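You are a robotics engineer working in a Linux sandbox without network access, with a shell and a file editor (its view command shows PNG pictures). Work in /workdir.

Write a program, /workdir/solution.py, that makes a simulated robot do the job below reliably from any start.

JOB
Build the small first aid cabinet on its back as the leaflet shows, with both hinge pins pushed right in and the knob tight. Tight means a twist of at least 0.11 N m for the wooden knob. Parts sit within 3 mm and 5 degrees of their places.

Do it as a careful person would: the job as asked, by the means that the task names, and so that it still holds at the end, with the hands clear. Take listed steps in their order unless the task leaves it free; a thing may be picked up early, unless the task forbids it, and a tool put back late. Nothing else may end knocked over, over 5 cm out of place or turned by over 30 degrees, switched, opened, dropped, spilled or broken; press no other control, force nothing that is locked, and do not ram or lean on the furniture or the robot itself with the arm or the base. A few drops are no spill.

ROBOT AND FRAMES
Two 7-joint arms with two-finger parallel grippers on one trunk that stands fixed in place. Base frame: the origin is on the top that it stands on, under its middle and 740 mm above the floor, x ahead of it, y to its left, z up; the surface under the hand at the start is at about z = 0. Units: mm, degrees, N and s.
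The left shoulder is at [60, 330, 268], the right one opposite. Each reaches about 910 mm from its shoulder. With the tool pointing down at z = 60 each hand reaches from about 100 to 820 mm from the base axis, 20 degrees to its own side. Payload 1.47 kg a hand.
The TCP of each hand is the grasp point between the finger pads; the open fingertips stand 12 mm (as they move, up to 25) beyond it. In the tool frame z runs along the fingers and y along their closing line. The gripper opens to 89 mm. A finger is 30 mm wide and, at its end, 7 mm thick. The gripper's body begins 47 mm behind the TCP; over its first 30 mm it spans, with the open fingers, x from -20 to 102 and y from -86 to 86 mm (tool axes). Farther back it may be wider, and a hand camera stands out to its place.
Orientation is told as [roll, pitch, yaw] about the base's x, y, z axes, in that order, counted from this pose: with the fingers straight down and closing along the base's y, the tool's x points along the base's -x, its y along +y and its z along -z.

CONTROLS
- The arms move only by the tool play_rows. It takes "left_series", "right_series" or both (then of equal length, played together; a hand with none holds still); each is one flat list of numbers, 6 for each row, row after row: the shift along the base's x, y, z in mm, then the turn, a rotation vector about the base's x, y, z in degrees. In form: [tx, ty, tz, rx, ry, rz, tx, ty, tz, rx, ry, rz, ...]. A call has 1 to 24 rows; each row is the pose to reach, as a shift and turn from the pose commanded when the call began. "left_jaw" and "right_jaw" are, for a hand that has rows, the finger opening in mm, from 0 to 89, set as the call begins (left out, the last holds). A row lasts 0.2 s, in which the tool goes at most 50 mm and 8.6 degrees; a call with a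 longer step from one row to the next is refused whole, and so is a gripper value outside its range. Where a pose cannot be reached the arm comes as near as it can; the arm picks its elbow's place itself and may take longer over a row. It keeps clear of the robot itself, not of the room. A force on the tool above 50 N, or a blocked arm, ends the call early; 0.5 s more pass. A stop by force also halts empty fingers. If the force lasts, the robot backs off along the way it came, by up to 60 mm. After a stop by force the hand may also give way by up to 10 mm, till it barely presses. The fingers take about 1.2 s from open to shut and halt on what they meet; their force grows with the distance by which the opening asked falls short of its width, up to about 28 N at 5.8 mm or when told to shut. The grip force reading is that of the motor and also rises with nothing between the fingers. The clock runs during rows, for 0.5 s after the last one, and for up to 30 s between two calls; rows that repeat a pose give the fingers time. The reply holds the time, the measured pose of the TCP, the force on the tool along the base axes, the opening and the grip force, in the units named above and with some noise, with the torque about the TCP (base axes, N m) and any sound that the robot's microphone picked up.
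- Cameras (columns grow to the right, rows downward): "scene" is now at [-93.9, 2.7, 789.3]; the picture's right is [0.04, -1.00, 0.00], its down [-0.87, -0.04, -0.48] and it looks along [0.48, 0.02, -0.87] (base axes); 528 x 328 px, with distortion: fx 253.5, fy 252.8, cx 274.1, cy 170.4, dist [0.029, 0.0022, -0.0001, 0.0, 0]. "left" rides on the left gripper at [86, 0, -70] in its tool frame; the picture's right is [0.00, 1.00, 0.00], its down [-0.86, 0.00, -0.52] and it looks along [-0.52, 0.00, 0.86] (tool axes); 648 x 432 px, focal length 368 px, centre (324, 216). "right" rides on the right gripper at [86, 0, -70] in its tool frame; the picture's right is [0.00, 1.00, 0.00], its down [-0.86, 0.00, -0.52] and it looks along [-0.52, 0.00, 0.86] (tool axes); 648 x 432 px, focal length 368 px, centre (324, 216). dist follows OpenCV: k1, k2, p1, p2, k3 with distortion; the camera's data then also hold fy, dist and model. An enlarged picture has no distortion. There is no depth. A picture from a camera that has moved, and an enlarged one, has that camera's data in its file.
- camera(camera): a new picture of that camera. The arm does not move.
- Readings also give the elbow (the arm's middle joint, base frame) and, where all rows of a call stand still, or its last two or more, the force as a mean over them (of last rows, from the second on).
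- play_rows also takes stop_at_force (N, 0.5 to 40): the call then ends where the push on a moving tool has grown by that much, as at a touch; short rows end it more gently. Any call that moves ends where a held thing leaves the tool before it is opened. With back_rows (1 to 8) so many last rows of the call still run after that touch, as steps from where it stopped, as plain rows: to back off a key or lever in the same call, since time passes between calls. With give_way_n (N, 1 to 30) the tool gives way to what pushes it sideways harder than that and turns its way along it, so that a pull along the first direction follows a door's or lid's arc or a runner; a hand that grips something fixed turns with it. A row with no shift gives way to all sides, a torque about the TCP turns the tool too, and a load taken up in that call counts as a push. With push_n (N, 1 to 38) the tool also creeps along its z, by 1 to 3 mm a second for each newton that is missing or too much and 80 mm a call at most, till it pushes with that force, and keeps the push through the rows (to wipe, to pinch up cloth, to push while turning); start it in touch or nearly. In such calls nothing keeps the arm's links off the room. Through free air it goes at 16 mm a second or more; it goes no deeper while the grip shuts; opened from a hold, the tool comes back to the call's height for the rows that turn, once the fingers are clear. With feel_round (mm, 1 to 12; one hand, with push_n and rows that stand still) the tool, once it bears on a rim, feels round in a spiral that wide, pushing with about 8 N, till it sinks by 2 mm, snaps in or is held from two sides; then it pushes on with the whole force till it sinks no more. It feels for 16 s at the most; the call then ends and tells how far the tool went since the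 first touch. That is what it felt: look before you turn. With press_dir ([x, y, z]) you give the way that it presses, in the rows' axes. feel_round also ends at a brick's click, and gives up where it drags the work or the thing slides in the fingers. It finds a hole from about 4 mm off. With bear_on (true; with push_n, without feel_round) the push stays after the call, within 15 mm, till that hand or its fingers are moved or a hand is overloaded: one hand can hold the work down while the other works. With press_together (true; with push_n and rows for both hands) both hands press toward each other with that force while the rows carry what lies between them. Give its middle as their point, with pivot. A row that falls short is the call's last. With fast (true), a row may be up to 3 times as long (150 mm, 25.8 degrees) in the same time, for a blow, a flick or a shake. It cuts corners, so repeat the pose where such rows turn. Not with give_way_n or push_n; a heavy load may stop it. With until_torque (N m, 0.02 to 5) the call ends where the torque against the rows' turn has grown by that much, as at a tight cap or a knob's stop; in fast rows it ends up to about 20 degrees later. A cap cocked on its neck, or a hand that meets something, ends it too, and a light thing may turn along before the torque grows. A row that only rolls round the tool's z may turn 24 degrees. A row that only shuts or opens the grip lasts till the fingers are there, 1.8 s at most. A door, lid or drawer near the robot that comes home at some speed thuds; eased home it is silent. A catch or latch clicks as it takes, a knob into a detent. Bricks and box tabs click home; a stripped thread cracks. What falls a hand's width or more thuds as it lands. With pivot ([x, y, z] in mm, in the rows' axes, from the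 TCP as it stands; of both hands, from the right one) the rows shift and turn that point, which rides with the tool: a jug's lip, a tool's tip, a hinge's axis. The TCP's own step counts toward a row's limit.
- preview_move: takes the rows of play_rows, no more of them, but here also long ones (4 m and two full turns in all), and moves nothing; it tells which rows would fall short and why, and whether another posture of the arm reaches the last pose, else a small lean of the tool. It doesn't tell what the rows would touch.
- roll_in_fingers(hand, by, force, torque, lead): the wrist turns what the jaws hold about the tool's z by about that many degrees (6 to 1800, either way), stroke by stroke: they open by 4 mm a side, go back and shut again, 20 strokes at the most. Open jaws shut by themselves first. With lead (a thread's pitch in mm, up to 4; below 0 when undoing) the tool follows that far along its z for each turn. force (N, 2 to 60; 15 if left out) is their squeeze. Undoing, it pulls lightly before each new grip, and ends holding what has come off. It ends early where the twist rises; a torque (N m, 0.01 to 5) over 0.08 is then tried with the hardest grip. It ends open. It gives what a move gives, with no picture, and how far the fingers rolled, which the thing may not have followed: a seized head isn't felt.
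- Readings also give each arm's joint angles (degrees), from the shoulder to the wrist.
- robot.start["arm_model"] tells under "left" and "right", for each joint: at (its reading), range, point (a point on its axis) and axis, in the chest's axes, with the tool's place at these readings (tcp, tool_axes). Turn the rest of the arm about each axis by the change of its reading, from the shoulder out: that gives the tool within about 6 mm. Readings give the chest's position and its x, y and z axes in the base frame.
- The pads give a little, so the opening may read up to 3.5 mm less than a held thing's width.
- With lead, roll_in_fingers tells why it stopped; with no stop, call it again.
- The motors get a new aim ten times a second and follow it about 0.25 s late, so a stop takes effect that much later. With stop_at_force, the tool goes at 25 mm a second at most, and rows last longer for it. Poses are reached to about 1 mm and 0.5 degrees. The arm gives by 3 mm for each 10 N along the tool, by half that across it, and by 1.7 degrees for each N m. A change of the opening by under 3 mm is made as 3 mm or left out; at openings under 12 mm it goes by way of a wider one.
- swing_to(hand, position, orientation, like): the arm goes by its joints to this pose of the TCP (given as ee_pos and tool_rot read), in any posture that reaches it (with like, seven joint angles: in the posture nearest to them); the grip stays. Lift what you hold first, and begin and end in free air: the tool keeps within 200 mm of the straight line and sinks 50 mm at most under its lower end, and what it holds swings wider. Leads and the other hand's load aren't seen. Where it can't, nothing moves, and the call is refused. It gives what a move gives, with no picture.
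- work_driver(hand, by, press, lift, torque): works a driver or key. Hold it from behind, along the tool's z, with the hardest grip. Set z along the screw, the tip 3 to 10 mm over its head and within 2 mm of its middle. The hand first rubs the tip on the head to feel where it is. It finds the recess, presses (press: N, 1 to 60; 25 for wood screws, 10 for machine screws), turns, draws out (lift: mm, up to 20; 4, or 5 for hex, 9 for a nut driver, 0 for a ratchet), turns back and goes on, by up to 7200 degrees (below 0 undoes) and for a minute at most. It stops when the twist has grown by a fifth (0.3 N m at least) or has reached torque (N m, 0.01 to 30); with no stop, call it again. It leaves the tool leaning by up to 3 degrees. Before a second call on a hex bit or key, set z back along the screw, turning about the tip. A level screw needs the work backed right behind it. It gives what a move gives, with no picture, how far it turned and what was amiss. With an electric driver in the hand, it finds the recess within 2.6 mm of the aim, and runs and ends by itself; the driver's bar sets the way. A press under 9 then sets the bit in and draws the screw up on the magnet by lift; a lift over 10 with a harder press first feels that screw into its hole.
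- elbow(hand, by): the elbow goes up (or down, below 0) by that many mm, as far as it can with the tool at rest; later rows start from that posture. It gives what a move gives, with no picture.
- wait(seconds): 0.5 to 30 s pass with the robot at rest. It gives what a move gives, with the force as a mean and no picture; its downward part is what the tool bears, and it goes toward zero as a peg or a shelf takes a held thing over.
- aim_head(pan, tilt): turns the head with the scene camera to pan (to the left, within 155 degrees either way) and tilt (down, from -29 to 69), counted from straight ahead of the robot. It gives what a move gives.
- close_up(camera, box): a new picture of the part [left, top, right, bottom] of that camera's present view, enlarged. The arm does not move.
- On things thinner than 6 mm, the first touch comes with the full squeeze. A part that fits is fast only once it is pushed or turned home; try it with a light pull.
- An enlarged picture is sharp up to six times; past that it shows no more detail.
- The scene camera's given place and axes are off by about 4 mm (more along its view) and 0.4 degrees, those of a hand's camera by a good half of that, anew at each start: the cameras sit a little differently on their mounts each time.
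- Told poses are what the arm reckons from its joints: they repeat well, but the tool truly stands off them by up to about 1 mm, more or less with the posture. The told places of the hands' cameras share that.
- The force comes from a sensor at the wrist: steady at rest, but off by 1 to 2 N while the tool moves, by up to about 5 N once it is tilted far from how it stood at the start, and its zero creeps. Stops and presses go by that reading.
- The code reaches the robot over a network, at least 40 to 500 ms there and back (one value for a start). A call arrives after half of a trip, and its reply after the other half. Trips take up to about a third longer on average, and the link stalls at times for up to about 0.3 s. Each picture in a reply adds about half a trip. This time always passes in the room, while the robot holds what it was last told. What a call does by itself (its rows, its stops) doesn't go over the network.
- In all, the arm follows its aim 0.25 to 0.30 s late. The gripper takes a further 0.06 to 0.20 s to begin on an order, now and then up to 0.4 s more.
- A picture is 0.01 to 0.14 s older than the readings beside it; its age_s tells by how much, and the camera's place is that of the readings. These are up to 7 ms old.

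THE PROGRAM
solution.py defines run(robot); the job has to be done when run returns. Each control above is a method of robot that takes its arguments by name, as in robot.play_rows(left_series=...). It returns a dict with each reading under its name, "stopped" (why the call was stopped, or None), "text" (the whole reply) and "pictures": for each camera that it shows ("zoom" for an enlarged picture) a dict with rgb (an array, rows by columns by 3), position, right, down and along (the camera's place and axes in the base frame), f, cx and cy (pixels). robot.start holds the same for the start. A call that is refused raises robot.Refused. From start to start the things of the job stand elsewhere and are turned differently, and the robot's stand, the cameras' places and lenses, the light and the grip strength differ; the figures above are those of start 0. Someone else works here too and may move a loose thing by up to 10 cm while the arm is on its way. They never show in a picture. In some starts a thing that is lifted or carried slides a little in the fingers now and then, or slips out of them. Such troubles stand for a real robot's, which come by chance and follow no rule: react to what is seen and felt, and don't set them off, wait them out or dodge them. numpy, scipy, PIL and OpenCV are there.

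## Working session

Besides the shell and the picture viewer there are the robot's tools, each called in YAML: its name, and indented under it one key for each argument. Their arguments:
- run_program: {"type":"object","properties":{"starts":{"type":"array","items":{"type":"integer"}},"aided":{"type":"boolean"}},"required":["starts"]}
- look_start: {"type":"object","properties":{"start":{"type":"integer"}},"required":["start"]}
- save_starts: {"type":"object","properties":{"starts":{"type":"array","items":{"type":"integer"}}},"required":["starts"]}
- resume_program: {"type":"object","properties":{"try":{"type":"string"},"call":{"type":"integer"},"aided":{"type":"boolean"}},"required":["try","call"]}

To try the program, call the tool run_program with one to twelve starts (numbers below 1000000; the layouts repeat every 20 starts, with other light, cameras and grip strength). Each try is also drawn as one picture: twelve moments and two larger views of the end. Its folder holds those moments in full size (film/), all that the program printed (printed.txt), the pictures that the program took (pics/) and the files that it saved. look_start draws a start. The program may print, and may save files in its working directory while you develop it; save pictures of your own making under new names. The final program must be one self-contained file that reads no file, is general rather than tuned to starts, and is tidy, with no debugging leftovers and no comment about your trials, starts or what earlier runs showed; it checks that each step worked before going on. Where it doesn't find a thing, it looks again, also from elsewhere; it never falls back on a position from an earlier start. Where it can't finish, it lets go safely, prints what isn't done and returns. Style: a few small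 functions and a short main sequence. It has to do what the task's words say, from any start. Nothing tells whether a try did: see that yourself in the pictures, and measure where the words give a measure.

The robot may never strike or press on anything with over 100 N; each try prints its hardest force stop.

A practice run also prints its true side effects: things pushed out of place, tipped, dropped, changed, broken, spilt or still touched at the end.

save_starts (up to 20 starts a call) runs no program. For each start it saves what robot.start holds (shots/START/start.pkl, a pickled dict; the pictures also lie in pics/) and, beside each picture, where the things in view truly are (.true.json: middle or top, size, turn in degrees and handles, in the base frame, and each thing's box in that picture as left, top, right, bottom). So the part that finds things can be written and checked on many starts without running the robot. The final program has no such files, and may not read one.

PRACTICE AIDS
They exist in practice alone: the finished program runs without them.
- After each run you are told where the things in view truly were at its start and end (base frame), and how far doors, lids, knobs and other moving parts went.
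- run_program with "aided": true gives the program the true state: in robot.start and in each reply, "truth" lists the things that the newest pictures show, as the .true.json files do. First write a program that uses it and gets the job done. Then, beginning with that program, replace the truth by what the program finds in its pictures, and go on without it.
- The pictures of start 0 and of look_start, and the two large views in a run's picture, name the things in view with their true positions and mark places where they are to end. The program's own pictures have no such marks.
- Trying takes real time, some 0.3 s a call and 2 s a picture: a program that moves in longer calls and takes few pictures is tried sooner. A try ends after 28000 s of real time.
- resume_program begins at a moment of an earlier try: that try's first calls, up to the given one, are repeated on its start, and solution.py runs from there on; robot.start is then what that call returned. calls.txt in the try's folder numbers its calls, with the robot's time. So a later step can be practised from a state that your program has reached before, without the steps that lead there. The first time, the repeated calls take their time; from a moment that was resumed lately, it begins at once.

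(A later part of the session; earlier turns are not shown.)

```bash
cd /workdir/dev; W=170 ./lg 43 32 1072 1180 'offset|INHAND|refit|HUNTED|check PIN|TROUBLE' | head -40;  W=200 ./lg 43 40 150 260 'touch=2|refit|INHAND|PROBE' | sed -E 's/goal \[[^]]*\] //; s/by as much.*//; s/q7 [-0-9.]*//' | awk 'NR<14 || NR>42'
```

```text
 1073.0 INHAND hinge pin 111 [-11.5 -0.2 -0.5] tilt 8
 1073.0 FIT refit joined pic 111 moved [-0.32 0. 0.02 -0. -0. 0.] like 0.83 -> [387.32 17.85 13.24 -0. -0. -86.6]
 1073.0 offset hinge pin [29.85 0.36 0.2 0.3 0.29 0.] feed
 1074.7 INHAND hinge pin 112 [-11.7 0.3 -0.8] tilt 8
 1074.7 FIT refit joined pic 112 moved [0.1 0. 0.09 -0. -0. -0.] like 0.68 -> [387.33 17.75 13.3 -0. -0. -86.6]
 1074.7 offset hinge pin [24.03 0.2 0.5 0.3 0.29 0.] feed
 1076.4 INHAND hinge pin 113 [-11.4 -0.1 -0.7] tilt 8
 1076.4 FIT refit joined pic 113 moved [-0.52 -0. 0.1 -0. -0. -0.] like 0.76 -> [387.3 18.27 13.31 -0. -0. -86.6]
 1076.4 offset hinge pin [20.16 -0.14 0.47 0.3 0.19 0.] feed
 1078.0 INHAND hinge pin 114 [-11. 0.1 -0.5] tilt 8
 1078.0 FIT refit joined pic 114 moved [0.1 -0. 0.06 -0. -0. -0.] like 0.80 -> [387.3 18.17 13.28 -0. -0. -86.6]
 1078.0 offset hinge pin [14.72 -0.12 0.2 0.3 0.29 0.] feed
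 1079.7 INHAND hinge pin 115 [-11.7 0. -0.5] tilt 8
 1079.7 FIT refit joined pic 115 moved [0.08 0. 0.27 -0. -0.01 0.] like 0.88 -> [387.31 18.09 13.48 -0. -0.01 -86.6]
 1079.7 offset hinge pin [10.29 0.3 0.27 0.2 0.19 0.] feed
 1081.4 INHAND hinge pin 116 [-11.1 0.2 -0.7] tilt 8
 1081.4 FIT refit joined pic 116 moved [-0.94 0. 0.44 -0. -0.01 0.] like 0.88 -> [387.25 19.03 13.66 -0. -0.01 -86.6]
 1081.4 offset hinge pin [5.69 0.36 0.4 0.3 0.29 0.] feed
 1083.0 INHAND hinge pin 117 [-11.4 0.4 -0.4] tilt 8
 1083.0 FIT refit joined pic 117 moved [-0.04 -0. 0.27 0. -0.01 -0.] like 0.78 -> [387.25 19.07 13.49 0. -0.01 -86.6]
 1083.0 offset hinge pin [0.91 -0.45 0.17 0.3 0.19 0.] feed
 1097.0 offset None [5.63 0.12 0.58 0.1 -0. -0.2] feed
 1098.5 FIT refit joined pic 118 moved [-4.39 -0.01 -0.03 0.01 0. -0.] like 0.85 -> [386.98 23.45 13.19 0.01 0. -86.61]
 1098.5 offset None [4.91 -0.03 0.38 0.2 -0. -0.19] feed
 1098.5 TROUBLE the pin does not go right in
 1133.9 HUNTED hinge pin [298.5 -127. 84. 0. 0. -87.2] truth [([298.0, -115.0, 84.0], -87.0, 4)]
 1148.8 offset None [10.19 -0.1 0.27 0.1 0.2 -0.06] feed
 1150.2 FIT refit joined pic 122 moved [0.09 0. -0.08 -0. 0. 0.] like 0.81 -> [387.23 22.95 12.85 -0. 0. -87.04]
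 1150.2 offset None [4.61 0.38 0.37 0.1 0.2 -0.06] feed
 1151.9 FIT refit joined pic 123 moved [0.15 0.01 -0.08 -0.01 0. 0.] like 0.83 -> [387.24 22.8 12.86 -0.01 0. -87.03]
 1151.9 offset None [0.05 0.29 0.37 0.1 0.2 -0.07] feed
 1153.2 FIT refit joined pic 124 moved [-1.03 -0.01 -0.11 0.01 0. -0.] like 0.84 -> [387.18 23.83 12.82 0.01 0. -87.04]
 1153.2 offset None [0.89 0.32 0.17 0.1 0.2 -0.06] feed
 1160.7 FIT refit joined pic 125 moved [0.39 0.39 -0.27 -0.01 0.04 -0.32] like 0.74 -> [387.59 23.47 12.66 -0.01 0.04 -87.36]
 1160.7 FIT check PIN pic 125 moved [0.14 0.4 -1.08 -0. -0. -0.23] like 0.59 -> [297.56 -120.99 83.85 -0. -0. -87.58]
 153.8 INHAND plain side 22 [0. -0.2 -38.4] tilt 0
 155.3 INHAND plain side 23 [0.1 0.4 -38.8] tilt 0
 158.2 INHAND plain side 24 [-0.4 -0.3 -39.] tilt 0
 158.2 FIT refit joined pic 24 moved [-0.11 0.02 0.24 -0.01 -0.01 0.02] like 0.97 -> [387.23 38.97 12.25 -0.01 -0.01 -91.32]
 165.3 l n=22 touch=2 err [0.2 -0.59 5.83 0. -0. 0.] F [-0.6 0.3 0.8] M [0.19 0. 0.05] w 12.1  STOP20 
 167.7 l n=9 touch=2 err [0.3 0.92 3.8 0.1 -0.01 0.12] F [0. 0. -1.4] M [0. 0. 0.] w 12.1  STOP8 
 170.0 l n=9 touch=2 err [-0.08 0.11 3.5 -0. 0.09 0.12] F [-0.2 0.4 -0.3] M [-0.05 0.01 -0.03] w 12.1  STOP8 
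 172.3 l n=9 touch=2 err [0.02 0.13 4.2 0. 0.09 -0.18] F [-0.2 0.4 -1.6] M [-0.06 -0.03 0.] w 12.1  STOP7 
 174.6 l n=9 touch=2 err [0.23 -0.1 4.2 0.1 0.09 0.12] F [-0.1 0.5 -0.3] M [-0.05 0.02 -0.03] w 12.1  STOP8 
 176.8 l n=9 touch=2 err [0.41 0. 4. 0. -0.11 -0.08] F [0.7 0.9 -0.8] M [-0.01 0.02 0.05] w 12.1  STOP7 
 179.0 l n=9 touch=2 err [-0.77 0.3 4.6 -0.1 -0.11 0.02] F [-0.1 -0.1 -1.8] M [0.02 -0.02 -0.01] w 12.1  STOP7 
 181.1 l n=9 touch=2 err [-0.15 -0.58 4.8 0. -0.11 -0.28] F [-0.1 -0.1 0.1] M [0.05 -0.01 -0.02] w 12.1  STOP7 
 183.5 l n=10 touch=2 err [0.62 -0.11 4. 0.1 0.19 0.32] F [-0.1 0.4 -0.6] M [0.07 0. -0.02] w 12.1  STOP8 
 249.9 FIT refit joined pic 25 moved [-0.74 -0.64 0.06 0. -0.01 -0.1] like 0.97 -> [386.6 39.72 12.07 0. -0.01 -91.42]
 257.1 l n=23 touch=2 err [0.32 -0.16 6.4 -0. 0. -0.] F [-0.2 0. -1.7] M [0.02 -0.02 0.01] w 12.1  STOP21 
 259.9 l n=10 touch=2 err [0.21 0.19 0. -0.2 -0.21 0.22] F [-0.1 0. -1.4] M [0.01 -0.01 0.01] w 12.1  
 259.9 PROBE left plain side True 1 [0.14 0.26 0.22]
```

```bash
cd /workdir/runs; grep -H "slipped out" 0[2-4]*/log.txt | sed 's/\/log.txt://' | awk '{printf "%s@%d:%s  ",$1,$2,$5} END{print ""}' | fold -w 200; grep -l DROP 0*/log.txt | tr '\n' ' '; cd ../dev; echo; W=200 ./lg 43 34 640 745 '[rl] n=|TROUBLE|HUNTED|>>' | sed -E 's/M \[[^]]*\] //' | head -30
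```

```text
021_start19@97:hinge  024_start19@566:plain  027_start11@366:shelf  027_start19@518:shelf  027_start6@497:divider  028_start0@2081:hinge  028_start4@1482:hinge  030_start0@1576:knob  030_start19@717:d
ivider  030_start4@1684:knob  030_start6@1343:hinge  034_start12@745:rail  034_start14@641:rail  034_start14@772:rail  034_start15@652:rail  034_start15@775:rail  034_start15@1033:door  034_start15@13
04:hinge  034_start15@1860:hinge  034_start18@757:rail  034_start18@990:rail  035_start8@823:rail  039_start20@126:rail  043_start34@667:rail  
034_start12/log.txt 034_start14/log.txt 034_start15/log.txt 034_start18/log.txt 
 640.0 r n=4 goal [425.8 15.4 131.8 0.1 0. -89.9] err [0.71 0.4 -0.31 -0. -0. -0.] F [0.1 -0.1 -0.4] w 60.0 q7 -38.5 
 642.0 r n=2 goal [426.2 14.7 190. 0.1 0. -89.9] err [-0.4 -0.1 0.5 0.1 -0. -0.] F [0. 0.2 -0.5] w 60.0 q7 -41.6 
 646.4 r n=14 goal [310. -500. 300. 0. 0. -90.] err [-0. 0.1 0.4 0. -0.1 0.1] F [0.3 0.1 -0.4] w 60.0 q7 -114.9 
 647.6 r n=3 goal [310. -500. 300. 0. 0. -90.] err [0.2 0. 0.4 0. -0.2 0.2] F [0.3 -0.1 -0.3] w 60.0 q7 -114.9 
 647.6 >> find right rail
 649.0 r n=1 {'right_jaw': 89.0} goal [310. -500.2 300.4 -0. -0.2 -89.8] err [-0.2 0.1 -1. -0. 0. -0.5] F [0.4 0.2 -0.1] w 88.7 q7 -114.5 
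 652.3 r n=13 goal [188.63 -0.46 326.37 0. 21. -90.] err [-0.18 -0.43 0.29 -0.27 -0.1 0.19] F [-0.1 0.8 -0.2] w 88.7 q7 -64.5 
 654.9 r n=3 goal [188.63 -0.46 326.37 0. 21. -90.] err [-0.65 -0.13 0.11 0.19 0.3 0.28] F [0. 1. -0.7] w 88.7 q7 -45.1 
 654.9 >> take right rail
 657.4 r n=4 goal [151.17 -50.09 190. 0. 0. -74.25] err [0.53 -0.01 -0.6 -0.1 -0.4 -0.05] F [0.5 0.1 -0.4] w 88.7 q7 -50.1 
 660.0 r n=5 goal [151.17 -50.09 91.49 0. 0. -74.25] err [-0.36 0.14 0.51 0.2 -0.1 -0.15] F [0.2 0. -0.2] w 88.7 q7 -45.4 
 661.8 r n=1 {'right_jaw': 22.0} goal [151.2 -49.7 92. 0.2 -0.1 -74.4] err [-0. -0. -0.1 0. -0. -0.] F [0.3 0. -0.4] w 21.5 q7 -45.4 
 663.1 r n=3 goal [157.94 -70.2 81.23 -0. 0. -74.47] err [-0.23 -0.08 -0.63 0.3 -0.1 -0.03] F [0.1 0.1 -0.1] w 21.5 q7 -48.3 
 666.1 r n=12 touch=6 goal [157.8 -70. 25.6 0.3 -0.1 -74.5] err [-0.14 0.25 0.5 0. -0.1 0.] F [0.1 -0.2 0.2] w 21.5 q7 -44.6 
 667.4 r n=1 {'right_jaw': 0.0} goal [157.94 -70.19 26.23 -0. 0. -74.47] err [-0.33 0.26 -0.23 -0.2 -0.1 -0.03] F [0.3 0. 0.] w 11.9 q7 -45.5 
 667.4 TROUBLE the rail slipped out of the fingers
 670.5 r n=17 touch=15 goal [158.05 -69.81 117.78 0. -0.1 -74.5] err [0.42 -1.13 -48.48 -0.2 0.1 0.1] F [-0.1 0.1 -0.4] w 0.0 q7 -48.5 stopped in row 8 (right hand): the held thing l
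 672.8 r n=4 goal [157.1 -70.6 190. -0.2 0. -74.4] err [0.23 0.45 0.2 0. 0.1 0.] F [-0.1 0. -0.4] w 0.0 q7 -49.2 
 677.1 r n=12 goal [310. -500. 300. 0. 0. -90.] err [0.5 -0.6 0. 0.1 0.2 0.1] F [-0.1 0.3 -0.2] w 0.0 q7 -87.1 
 679.8 r n=3 goal [310. -500. 300. 0. 0. -90.] err [0. -0.1 0. -0.3 -0. 0.1] F [0. 0. -0.3] w 0.0 q7 -110.9 
 683.0 r n=1 {'right_jaw': 89.0} goal [310.3 -499.7 299.9 0.1 -0.2 -90.] err [-0. -0. -0.1 -0. -0. 0.] F [0.1 0.2 0.1] w 88.7 q7 -123.5 
 686.5 r n=14 goal [365.22 34.7 391.88 0. 21. -90.] err [-0.69 -0.92 0.4 -0.43 0.2 -0.19] F [-0.3 0.8 -0.9] w 88.7 q7 -65.3 
 688.7 r n=3 goal [365.22 34.7 391.88 0. 21. -90.] err [-0.42 -0.52 -0.57 -0.06 0.1 -0.09] F [0. 0.7 -0.3] w 88.7 q7 -61.9 
 688.7 >> hunt right rail
 695.4 r n=1 {'right_jaw': 89.0} goal [364.7 35.3 391.5 -0.1 21.1 -90.1] err [-0.04 -0. 0.09 0. 0. 0.] F [-0.1 0.8 -0.3] w 88.7 q7 -61.9 
 698.6 r n=6 goal [155.77 29.32 358.6 0. 6. -90.] err [-0.09 -0.57 0.09 -0.02 0. 0.2] F [-0.1 0.4 -0.2] w 88.7 q7 -39.7 
 701.2 r n=3 goal [155.77 29.32 358.6 0. 6. -90.] err [0.1 -0.07 0.21 0.37 0. 0.3] F [-0.2 0.2 -0.1] w 88.7 q7 -24.1 
 704.5 r n=13 goal [257.37 -69.54 358.6 0. 6. -180.] err [0.21 -0.54 -0.38 0.12 -0.2 -0.2] F [-0.1 -0.3 -0.1] w 88.7 q7 44.0 
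 706.8 r n=3 goal [257.37 -69.54 358.6 0. 6. -180.] err [-0.29 -0.14 0.57 -0.08 0.3 -0.2] F [0.5 -0.3 -0.1] w 88.7 q7 49.3 
 706.8 HUNTED rail [229.3 28.9 12. 0. 0. -94.] truth [([230.0, 29.0, 6.0], -4.0, 0)]
```

```bash
cd /workdir/dev; ls; cat mk.sh; wc -l p*.py; cat p0_head.py p1_shapes.py
```

```text
bias.py
devtools.py
drop.py
ed.py
fc.py
fz.py
h1.py
ih.py
kin.py
lg
mk.sh
mont.py
off.py
ok.py
old
p0_head.py
p1_shapes.py
p2_vision.py
p3_hands.py
p4_job.py
pk.py
res.py
rv.py
s0.py
s1.py
sg.py
spread.py
state.py
stop_door.py
tilt.py
tr.py
v.py
x1.py
x2.py
x3.py
x4.py
x5.py
x6.py
x7.py
z1.py
z2.py
z3.py
z4.py
z5.py
#!/bin/bash
# mk.sh [extra files]: builds solution.py
cd /workdir/dev; cat p[0-9]_*.py "$@" > ../solution.py; python3 -m py_compile ../solution.py && rm -rf ../__pycache__
   70 p0_head.py
  122 p1_shapes.py
  159 p2_vision.py
  169 p3_hands.py
  561 p4_job.py
   20 pk.py
 1101 total
"""Builds the first aid cabinet of the leaflet, lying on its back.

Every part is found by fitting its outline to pictures of the hand cameras. A pose is a 4 x 4
matrix in mm. A part's origin is the middle of its top face, with x along its length and z up.
"""
import itertools
from contextlib import suppress
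from dataclasses import dataclass

import cv2
import numpy as np
from scipy.spatial.transform import Rotation


class Trouble(Exception):
    """A step did not work."""


class Blocked(Trouble):
    """A hand did not get where it was sent."""


# ---------------------------------------------------------------- poses

def pose(x=0.0, y=0.0, z=0.0, yaw=0.0, pitch=0.0, roll=0.0):
    T = np.eye(4)
    T[:3, :3] = Rotation.from_euler("xyz", [roll, pitch, yaw], degrees=True).as_matrix()
    T[:3, 3] = x, y, z
    return T


def nudge(step):
    """The pose for a shift and a rotation vector in degrees."""
    T = pose(*step[:3])
    T[:3, :3] = Rotation.from_rotvec(step[3:], degrees=True).as_matrix()
    return T


def as_step(T):
    return np.r_[T[:3, 3], Rotation.from_matrix(T[:3, :3]).as_rotvec(degrees=True)]


def inv(T):
    return np.linalg.inv(T)


def apply(T, points):
    return np.asarray(points, float) @ T[:3, :3].T + T[:3, 3]


def yaw_of(T):
    return np.degrees(np.arctan2(T[1, 0], T[0, 0]))


def wrap(angle):
    return (angle + 180) % 360 - 180


def level(T):
    return pose(*T[:3, 3], yaw_of(T))


def distance(T, point):
    """How far a pose is from a point, seen from above."""
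    return np.linalg.norm(T[:2, 3] - point[:2])


def unit(v):
    return v / np.maximum(np.linalg.norm(v, axis=-1, keepdims=True), 1e-9)


# ---------------------------------------------------------------- shapes of the parts

# Weights of red, green and blue under which a material is brighter than what is around it.
PALE, RED, SHADED_RED, GREEN = (0.5, 0.5, 0), (1.5, -1.5, 0), (0.7, -1, -1), (-0.5, 1, 0)
BRASS, STEEL, SHINY = (0, 1, -1.5), (-0.2, 0, 1), (1, 0, -0.4)


def edge(a, b, out, tint, gap=4.0):
    """Rows of [point, tangent, outward direction, tint] along a straight edge."""
    a, b = np.array(a, float), np.array(b, float)
    count = max(2, round(np.linalg.norm(b - a) / gap))
    points = a + (b - a) * ((np.arange(count) + 1) / (count + 1))[:, None]
    return np.c_[points, np.tile(np.r_[unit(b - a), out, tint], (count, 1))]


def outline(corners, z=0.0, tint=PALE, gap=4.0):
    """The rim of a level face, anticlockwise round the material."""
    corners = np.c_[corners, np.full(len(corners), z)]
    return np.vstack([edge(a, b, np.cross(unit(b - a), (0, 0, 1)), tint, gap)
                      for a, b in zip(corners, np.roll(corners, -1, 0))])


def rectangle(length, width, x=0.0, y=0.0):
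    return [(x + i * length / 2, y + j * width / 2) for i, j in ((-1, -1), (1, -1), (1, 1), (-1, 1))]


def block(length, width, top, foot, x=0.0, y=0.0):
    return [(x - length / 2, y - width / 2, foot), (x + length / 2, y + width / 2, top)]


class Shape:
    """What shows of a part (fixed edges, and contours that depend on the eye) and what it hides."""

    def __init__(self, edges, blocks, contours=()):
        self.edges = np.vstack([np.zeros((0, 12)), *edges])
        self.blocks, self.contours = np.array(blocks, float), contours

    def seen_from(self, eye):
        return np.vstack([self.edges, *(contour(eye) for contour in self.contours)])


def board(length, thick, height, cuts=(), cut_width=13, cut_depth=5, extra=()):
    """A board on edge, with grooves or notches at the given places in its +y face."""
    corners = rectangle(length, thick)
    for x in sorted(cuts, reverse=True):
        a, b, c, d = rectangle(cut_width, cut_depth, x, (thick - cut_depth) / 2)
        corners[-1:-1] = c, b, a, d
    return Shape([outline(corners, gap=3)], [block(length, thick, 0, -height), *extra])


def turned(profile, tint, frame=np.eye(4)):
    """The contour, for any eye, of a round piece given by (radius, z) from foot to top."""
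    profile = np.array(profile, float)
    normals = unit(np.diff(profile, axis=0))[:, ::-1] * (1, -1)
    angles = np.linspace(0, 2 * np.pi, 36, endpoint=False)
    radial = np.c_[np.cos(angles), np.sin(angles), 0 * angles]

    def contour(eye):
        eye = apply(inv(frame), eye)
        facing = [n[0] * (radial @ eye - r) + n[1] * (eye[2] - z) > 0 for (r, z), n in zip(profile, normals)]
        rows = []
        for i, (r, z) in enumerate(profile[1:-1]):
            n = normals[i] + normals[i + 1]
            rim = np.c_[r * radial + (0, 0, z), np.cross((0, 0, 1), radial), n[0] * radial + (0, 0, n[1]), [tint] * 36]
            rows.append(rim[facing[i] != facing[i + 1]])
        for (r, z), (r2, z2), n in zip(profile, profile[1:], normals):
            cosine = (r * n[0] - n[1] * (eye[2] - z)) / (n[0] * np.hypot(*eye[:2]) + 1e-9)
            for turn in (-1, 1) if abs(cosine) < 1 else ():
                out = pose(yaw=np.degrees(np.arctan2(eye[1], eye[0]) + turn * np.arccos(cosine)))[:3, 0]
                rows.append(edge(r * out + (0, 0, z), r2 * out + (0, 0, z2), out, tint, gap=1.5))
        return carried(frame, np.vstack(rows))
    return contour


def bar(length, width, height):
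    """The contour, for any eye above it, of a red square bar with shaded ends."""
    rim = outline(rectangle(length, width), tint=RED, gap=3)
    rim[rim[:, 6] != 0, 9:] = SHADED_RED

    def contour(eye):
        rows = rim.copy()
        rows[np.sum((eye - rim[:, :3]) * rim[:, 6:9], 1) > 0, 2] -= height
        return rows
    return contour


def carried(T, rows):
    return np.c_[apply(T, rows[:, :3]), rows[:, 3:6] @ T[:3, :3].T, rows[:, 6:9] @ T[:3, :3].T, rows[:, 9:]]


END_X, SHELF_X, RAIL_X, SIDE_Y = (-126, 126), (-42, 42), (-100, -16, 68), 83
GROOVES = END_X + SHELF_X
MORTISES = [rectangle(41, 13, x, y)[::-1] for x in (-85, 85) for y in (-SIDE_Y, SIDE_Y)]

PANEL = Shape([outline(c) for c in [rectangle(280, 190), *MORTISES]], [block(280, 190, 0, -12)])
HINGE_SIDE = board(280, 12, 66, GROOVES + RAIL_X, extra=[block(18, 14, 12, -18, x, -13) for x in (-131, 131)])
PLAIN_SIDE = board(280, 12, 66, GROOVES + tuple(-x for x in RAIL_X))
END_BOARD = board(163, 12, 66)
SHELF = board(163, 12, 58, [0], 10, 4)
DIVIDER = board(79, 9, 50)
RAIL = Shape([], [block(163, 12, 0, -12)], [bar(163, 12, 12)])
CROSS = [apply(pose(yaw=yaw), (x, y, 0))[:2] for yaw in (0, 90, 180, 270) for x, y in ((33, -11), (33, 11), (11, 11))]
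DOOR = Shape([outline(rectangle(280, 178)), outline(rectangle(200, 104)[::-1]), outline(CROSS, 12, GREEN),
              *(edge((x + 9 * s, -90, 2), (x + 9 * s, -97, 2), (s, 0, 0), SHINY, 1) for x in (-112.5, 112.5) for s in (-1, 1))],
             [*(block(280, 37, 0, -12, 0, y) for y in (-70.5, 70.5)), *(block(40, 178, 0, -12, x) for x in (-120, 120)),
              block(66, 22, 12, 0), block(22, 66, 12, 0),
              *(block(18, 36, 2, -12, x, -85) for x in (-112.5, 112.5))])
KNOB = Shape([], [block(21, 21, -4, -14), block(12, 12, -14, -30)], [turned([(0, -14), (15, -14), (15, -4), (0, 0)], RED),
                                           turned([(0, -30), (9, -30), (9, -14)], RED)])
PIN = Shape([], [block(14, 8, 4, -6, 7.5)], [turned([(0, 0), (5, 0), (6, 1), (6, 14), (5, 15), (0, 15)], BRASS, pose(pitch=90)),
                                            turned([(0, -39), (1, -39), (2, -35), (2, 0)], STEEL, pose(pitch=90))])


def joined(parts):
    """One shape from (shape, pose) pairs that stand square to each other."""
    edges, blocks = [], []
    for shape, T in parts:
        edges.append(carried(T, shape.edges))
        blocks.extend(np.sort(apply(T, shape.blocks), axis=1))
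    return Shape(edges, blocks)
```

```bash
cd /workdir/dev; cat p2_vision.py
```

```text
# ---------------------------------------------------------------- seeing

class Picture:
    """A picture with its camera's pose, and the (pose, blocks) of the fingers in front of it."""

    def __init__(self, data, camera, screens=()):
        self.rgb = data["rgb"].astype(np.float32)
        self.f, self.centre = data["f"], np.array([data["cx"], data["cy"]]) - 0.5
        self.camera, self.screens = camera, list(screens)

    def project(self, points):
        p = apply(inv(self.camera), points)
        return self.centre + self.f * p[..., :2] / np.maximum(p[..., 2:], 1)

    def colours(self, uv):
        return cv2.remap(self.rgb, uv.astype(np.float32), None, cv2.INTER_LINEAR, borderMode=cv2.BORDER_REPLICATE)

    def shows(self, points, screens=()):
        """Which of the points are in the picture and behind none of the blocks."""
        uv = self.project(points)
        clear = np.all((uv > 3) & (uv < np.array(self.rgb.shape[1::-1]) - 4), axis=1)
        for T, blocks in [*self.screens, *screens]:
            eye = apply(inv(T), self.camera[:3, 3])
            rays = apply(inv(T), points) - eye + 1e-9
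            ends = (blocks - eye)[:, :, None] / rays
            enter, leave = ends.min(1).max(2), ends.max(1).min(2)
            clear &= ~np.any((enter < leave) & (leave > 0) & (enter < 1 - 1.5 / np.linalg.norm(rays, axis=1)), axis=0)
        return clear


def edges_in_view(pic, shape, T, screens):
    rows = shape.seen_from(apply(inv(T), pic.camera[:3, 3]))
    return rows[pic.shows(apply(T, rows[:, :3]), [(T, shape.blocks), *screens])]


def likeness(shape, T, pic, screens=(), pick=np.min):
    """The share of the lengthwise or of the crosswise edges, as picked, that show where the pose has them."""
    rows = edges_in_view(pic, shape, T, screens)
    if not len(rows):
        return 0.0
    across = rows[:, None, :3] + np.array([-2.1, -1.4, -0.7, 0.7, 1.4, 2.1])[:, None] * rows[:, None, 6:9]
    colours = pic.colours(pic.project(apply(T, across)))
    values = np.einsum("nsc,nc->ns", colours, rows[:, 9:])
    step = (values[:, :3].mean(1) - values[:, 3:].mean(1)) / (colours[:, :3].mean((1, 2)) + 40)
    facing = rows[:, 6:8] ** 2
    return pick(np.clip(step / 0.15, 0, 1) @ facing / (facing.sum(0) + 0.5))


def match_edges(pic, shape, T, reach, screens):
    """For the shape's edge points in view: the point, the outward normal in the picture,
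    the pixels by which the edge truly lies farther out, and its contrast."""
    rows = edges_in_view(pic, shape, T, screens)
    if not len(rows):
        return np.zeros((0, 3)), np.zeros((0, 2)), np.zeros(0), np.zeros(0)
    points = apply(T, rows[:, :3])
    uv = pic.project(points)
    along, out = (pic.project(apply(T, rows[:, :3] + rows[:, k:k + 3])) - uv for k in (3, 6))
    normal = unit(along)[:, ::-1] * (1, -1)
    normal *= np.where(np.sum(normal * out, 1) < 0, -1, 1)[:, None]
    width = np.clip(reach * pic.f / np.linalg.norm(points - pic.camera[:3, 3], axis=1), 2, 30)
    steps = np.arange(-width.max() - 4, width.max() + 4, 0.5)
    lines = uv[:, None] + steps[:, None] * normal[:, None]
    colours = sum(pic.colours(lines + k * along[:, None]) for k in (-0.8, -0.4, 0, 0.4, 0.8)) / 5
    drop, light_drop = (-cv2.GaussianBlur(np.gradient(np.einsum("nsc,nc->ns", c, rows[:, 9:]), axis=1), (0, 1), 1.2)
                        for c in (7 * colours, colours ** 2.4))
    peak = (drop[:, 1:-1] >= drop[:, :-2]) & (drop[:, 1:-1] > drop[:, 2:]) & (abs(steps[1:-1]) < width[:, None] + 0.5)
    merit = np.where(peak, drop[:, 1:-1], 0) * np.exp(-0.5 * (steps[1:-1] / width[:, None]) ** 2)
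    i, k = np.arange(len(rows)), merit.argmax(1) + 1
    contrast = np.where(merit.max(1) > 0, drop[i, k], 0)
    # A blurred edge is centred where the light, not the pixel value, falls fastest.
    k = np.clip(k, 3, len(steps) - 4)
    k += np.argmax([light_drop[i, k + j] for j in range(-2, 3)], axis=0) - 2
    before, top, after = (light_drop[i, k + j] for j in (-1, 0, 1))
    offset = steps[k] + 0.25 * np.clip((after - before) / np.maximum(2 * top - before - after, 1e-6), -1, 1)
    return points, normal, offset, contrast


def edge_slopes(pic, points, normal, frame):
    """How each edge point moves along its normal when the frame that carries it is nudged."""
    p = apply(inv(pic.camera), points)
    grad = np.c_[normal, -np.sum(normal * p[:, :2], 1) / p[:, 2]] * pic.f / p[:, 2:]
    grad = grad @ pic.camera[:3, :3].T @ frame[:3, :3]
    return np.c_[grad, np.radians(np.cross(apply(inv(frame), points), grad))]


def edge_weights(offset, contrast, slack):
    return np.clip((contrast - 5) / 25, 0, 1) / (1 + (offset / slack) ** 2) ** 2


def fit(shape, guess, pics, spread, screens=(), reach=4.0):
    """The pose near the guess that suits the pictures best, and its likeness in the worst of them.
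    spread is how far the guess may be off along and about its own axes."""
    T, bleed = guess, 0.0
    prior = np.diag(1 / np.r_[spread, 0.1] ** 2)
    for now in np.geomspace(reach, 0.5, 9):
        H, g = prior.copy(), -prior @ np.r_[as_step(inv(guess) @ T), bleed]
        for pic in pics:
            points, normal, offset, contrast = match_edges(pic, shape, T, now, screens)
            scale = pic.f / np.linalg.norm(points - pic.camera[:3, 3], axis=1)
            J = np.c_[edge_slopes(pic, points, normal, T), np.ones(len(points))]
            w = edge_weights(offset - bleed, contrast, np.maximum(0.8 * now * scale, 0.8))
            H += J.T @ (J * w[:, None])
            g += J.T @ (w * (offset - bleed))
        step = np.linalg.solve(H, g)
        T, bleed = T @ nudge(step[:6]), bleed + step[6]
    return T, min(likeness(shape, T, pic, screens) for pic in pics)


def search(shape, height, pic, count=8, cell=2.0, span=300):
    """Level poses at a given height where a picture shows outlines like the shape's."""
    eye, along = pic.camera[:3, 3], pic.camera[:3, 2]
    middle = eye + along * (height - eye[2]) / along[2]
    steps = np.arange(-span, span, cell)
    grid = middle + np.stack([*np.meshgrid(steps, steps), np.zeros((len(steps),) * 2)], -1)
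    colours = pic.colours(pic.project(grid))
    shown = pic.shows(grid.reshape(-1, 3)).reshape(grid.shape[:2])
    rows = shape.seen_from(np.array([0, 0, 400.0]))
    rows = rows[abs(rows[:, 2]) < 5]
    facing = unit(rows[:, 6:8]) ** 2
    weights = facing @ facing.sum(0) ** -0.7
    answers = {}
    for tint in set(map(tuple, rows[:, 9:])):
        slope = np.stack([cv2.Scharr(colours @ np.float32(tint), -1, *d) / 16 for d in ((1, 0), (0, 1))], -1)
        size = np.linalg.norm(slope, axis=-1)
        for k in range(24):
            answer = np.clip(-unit(slope) @ pose(yaw=15 * k)[:2, 0], 0, 1) ** 6 * size / (size + 20) * shown
            answers[tint, k] = np.pad(cv2.blur(answer.astype(np.float32), (2, 2)), 100)
    best, best_yaw = np.zeros((2, *shown.shape), np.float32)
    for yaw in np.arange(0, 360, np.clip(np.degrees(1.5 * cell / abs(rows[:, 0]).max()), 1.5, 15)):
        total = np.zeros_like(best)
        for row, weight in zip(carried(pose(yaw=yaw), rows), weights):
            j, i = np.round(row[:2] / cell).astype(int) + 100
            answer = answers[tuple(row[9:]), round(np.degrees(np.arctan2(row[7], row[6])) / 15) % 24]
            cv2.scaleAdd(answer[i:i + len(steps), j:j + len(steps)], weight, total, total)
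        best_yaw[total > best] = yaw
        best = np.maximum(best, total)
    peaks = np.argwhere(best == cv2.dilate(best, np.ones((13, 13))))
    return [pose(*grid[i, j], best_yaw[i, j]) for i, j in sorted(peaks, key=lambda p: -best[p[0], p[1]])[:count]]


def fit_mount(shape, guess, pics):
    """The error in the camera's pose that makes its pictures of one level shape agree, and that shape's pose."""
    T, error, told = guess, np.eye(4), [pic.camera for pic in pics]
    prior = np.diag(1 / np.array([20, 20, 0.5, 0.1, 0.1, 5, 3, 3, 3, 0.3, 0.3, 0.3]) ** 2)
    for reach in np.geomspace(8, 1, 10):
        H, g = prior.copy(), -prior @ np.r_[as_step(inv(guess) @ T), as_step(error)]
        for pic in pics:
            points, normal, offset, contrast = match_edges(pic, shape, T, reach, [])
            J = np.c_[edge_slopes(pic, points, normal, T), -edge_slopes(pic, points, normal, pic.camera)]
            w = 0.1 * edge_weights(offset, contrast, reach)
            H += J.T @ (J * w[:, None])
            g += J.T @ (w * offset)
        step = np.linalg.solve(H, g)
        T, error = T @ nudge(step[:6]), error @ nudge(step[6:])
        for pic, camera in zip(pics, told):
            pic.camera = camera @ error
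    return error, T
```

```bash
cd /workdir/dev; cat p3_hands.py
```

```text
# ---------------------------------------------------------------- hands

TRAVEL_HEIGHT = 190
EASY_POSTURE = [-34, -32, 0, 135, 0, 78, -124]


def camera_pose(data):
    T = pose(*data["position"])
    T[:3, :3] = Rotation.from_matrix(np.c_[data["right"], data["down"], data["along"]]).as_matrix()
    return T


def finger_reach(opening):
    """How far the fingertips stand beyond the grasp point."""
    return np.interp(opening, [12, 30, 45, 60, 70, 89], [25.2, 25, 23.8, 21, 18.5, 12])


class Hand:
    """One arm. Its pose has z up along the fingers, y along their closing line, and the camera towards -x."""

    def __init__(self, robot, name):
        self.robot, self.name, self.side = robot, name, 1 if name == "left" else -1
        self.shoulder = np.array([60, 330 * self.side])
        self.reading = robot.start
        self.mount = inv(self.now()) @ camera_pose(robot.start["pictures"][name])
        self.part = self.held = self.way = None  # what it holds, how, and by which way

    def read(self, key):
        return np.array(self.reading[f"{self.name}_{key}"])

    def now(self):
        return pose(*self.read("ee_pos"), *self.read("tool_rot")[::-1])

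    def gap(self, goal):
        """The largest of the mm and degrees by which the hand is off a pose."""
        return np.abs(as_step(inv(goal) @ self.now())).max()

    def outward(self, T):
        """The direction from the shoulder to a pose."""
        return np.degrees(np.arctan2(*(T[:2, 3] - self.shoulder)[::-1]))

    def twist(self, T):
        """How far the wrist is from the middle of its range at a pose; near a half turn, on the side where it is now."""
        bias = 0.1 * self.side * self.read("joint angles")[6]
        return bias + wrap(yaw_of(T) - self.outward(T) - 180 - bias)

    def between(self, start, goal, share):
        """A pose on the straight way to a goal, with the wrist turning within its range."""
        first, last = (self.outward(T) + 180 + self.twist(T) for T in (start, goal))
        lean = pose(yaw=-first) @ start
        tilt = as_step(pose(yaw=-last) @ goal @ inv(lean))[3:]
        T = pose(yaw=first + share * (last - first)) @ nudge(np.r_[0, 0, 0, share * tilt]) @ lean
        T[:3, 3] = start[:3, 3] + share * (goal - start)[:3, 3]
        return T

    def line(self, start, goal, stride, turn=7.0):
        half = as_step(inv(start) @ self.between(start, goal, 0.5))
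        count = int(2 * max(np.linalg.norm(half[:3]) / stride, np.linalg.norm(half[3:]) / turn)) + 1
        return [self.between(start, goal, (i + 1) / count) for i in range(count)]

    def route(self, goal):
        """The corners of a way up, over everything on the table, and down to a goal."""
        return [pose(z=max(TRAVEL_HEIGHT - T[2, 3], 0)) @ T for T in (self.now(), goal)] + [goal]

    def series(self, poses):
        now, rows = self.now(), [np.zeros(6)]
        for T in poses:
            turn = as_step(T @ inv(now))[3:]
            turn = min(turn, turn - 360 * unit(turn), key=lambda v: np.linalg.norm(v - rows[-1][3:]))
            rows.append(np.r_[(T - now)[:3, 3], turn])
        return {f"{self.name}_series": np.round(rows[1:], 2).ravel().tolist()}

    def reaches(self, goal, *further):
        corners = [self.now(), *self.route(goal), *further]
        path = [T for a, b in zip(corners, corners[1:]) for T in self.line(a, b, 200, 60)]
        try:
            return "short" not in self.robot.preview_move(**self.series(path))["text"]
        except self.robot.Refused:
            return False

    def play(self, poses, **options):
        """Goes through the poses, a row each; tells whether that was stopped."""
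        self.reading = self.robot.play_rows(**self.series(poses), **options)
        if self.part:
            self.part.last = self.now() @ self.held
            if self.read("grip_width") < self.part.width - 4:
                name, self.part = self.part.name, None
                raise Trouble(f"the {name} slipped out of the fingers")
        return bool(self.reading["stopped"])

    def move(self, goal, stride=40.0, settle=2):
        """A straight move through free air."""
        path = self.line(self.now(), goal, stride) + [goal] * settle
        for i in range(0, len(path), 22):
            poses = path[i:i + 22]
            if self.play(poses) or self.gap(poses[-1]) > 8:
                raise Blocked(f"the {self.name} hand does not get through")

    def push(self, shift, force, stride=5.0):
        """A slow shift that ends where it meets that force; tells whether it did."""
        goal = pose(*shift) @ self.now()
        stride = max(stride, np.linalg.norm(shift) / 21)
        return self.play(self.line(self.now(), goal, stride) + [goal], stop_at_force=force)

    def peck(self, start, shift, force, stride=1.5):
        """A push from a pose close by. The arm makes no tiny steps, hence the detour."""
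        detour = pose(z=4) @ start @ pose(yaw=1.5)
        path = self.line(start, pose(*shift) @ start, stride)
        return self.play([*self.line(self.now(), detour, 40), start, start, *path, path[-1]], stop_at_force=force)

    def shift_load(self, goal, stride=40.0):
        self.move(goal @ inv(self.held), stride)

    def offset(self, target):
        """Where the load is, along and about the axes of its target."""
        return as_step(inv(target) @ self.now() @ self.held)

    def raise_elbow(self):
        """Turning the hand swings the elbow aside bit by bit, till a joint runs out of room; this undoes that."""
        if abs(self.read("joint angles")[2]) > 20:
            self.reading = self.robot.elbow(hand=self.name, by=300)

    def travel(self, goal):
        for T in self.route(goal):
            if T is goal or self.gap(T) > 2:
                self.raise_elbow()
                self.move(T, settle=2 * (T is goal))

    def park(self):
        """Goes aside, and there into a posture that leaves all joints room."""
        aside = pose(310, 500 * self.side, 300, 90 * self.side)
        with suppress(Blocked):
            if self.gap(aside) > 5:
                self.travel(aside)
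        if self.now()[2, 3] < TRAVEL_HEIGHT - 10:
            self.push(20 * unit(self.now()[:3, 3]), 10)  # away from the trunk
            raise Trouble(f"the {self.name} hand does not get up")
        if self.gap(aside) > 5 or np.abs(self.read("joint angles") - EASY_POSTURE).max() > 20:
            self.reading = self.robot.swing_to(hand=self.name, position=aside[:3, 3].tolist(),
                                               orientation=[0, 0, 90 * self.side], like=EASY_POSTURE)

    def grip(self, opening, at=None):
        self.play([self.now() if at is None else at], **{f"{self.name}_jaw": float(opening)})
        return float(self.read("grip_width"))

    def let_go(self):
        self.part = None
        self.grip(min(self.read("grip_width") + 8, 89))
        self.move(pose(z=60) @ self.now(), stride=20)

    def look(self):
        half = self.read("grip_width") / 2
        fingers = [block(34, 18, 47, -finger_reach(2 * half) - 2, 0, s * (half + 8)) for s in (-1, 1)]
        links = [block(36, 28, 47, 8, 0, s * (half + 13)) for s in (-1, 1)]
        data = self.robot.camera(camera=self.name)["pictures"][self.name]
        return Picture(data, self.now() @ self.mount, [(self.now(), np.array(fingers + links))])

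    def light_across_fingers(self, heights):
        """Places along the closing line, and at which of them a new picture shows other than the black finger fronts."""
        across, pic = np.arange(-14, 14, 0.05), self.look()
        red = pic.colours(pic.project(apply(self.now(), [[(-15, y, z) for y in across] for z in heights])))[..., 0]
        return across, red > 1.5 * np.percentile(red, 10) + 11

    def viewpoint(self, target, away, yaw, tilt=10.0):
        """The pose from which the camera looks at a point, tilt degrees forward of straight down."""
        T = pose(yaw=yaw * self.side, pitch=31 - tilt)
        T[:3, 3] = target - apply(T @ self.mount, (0, 0, away))
        return T
```

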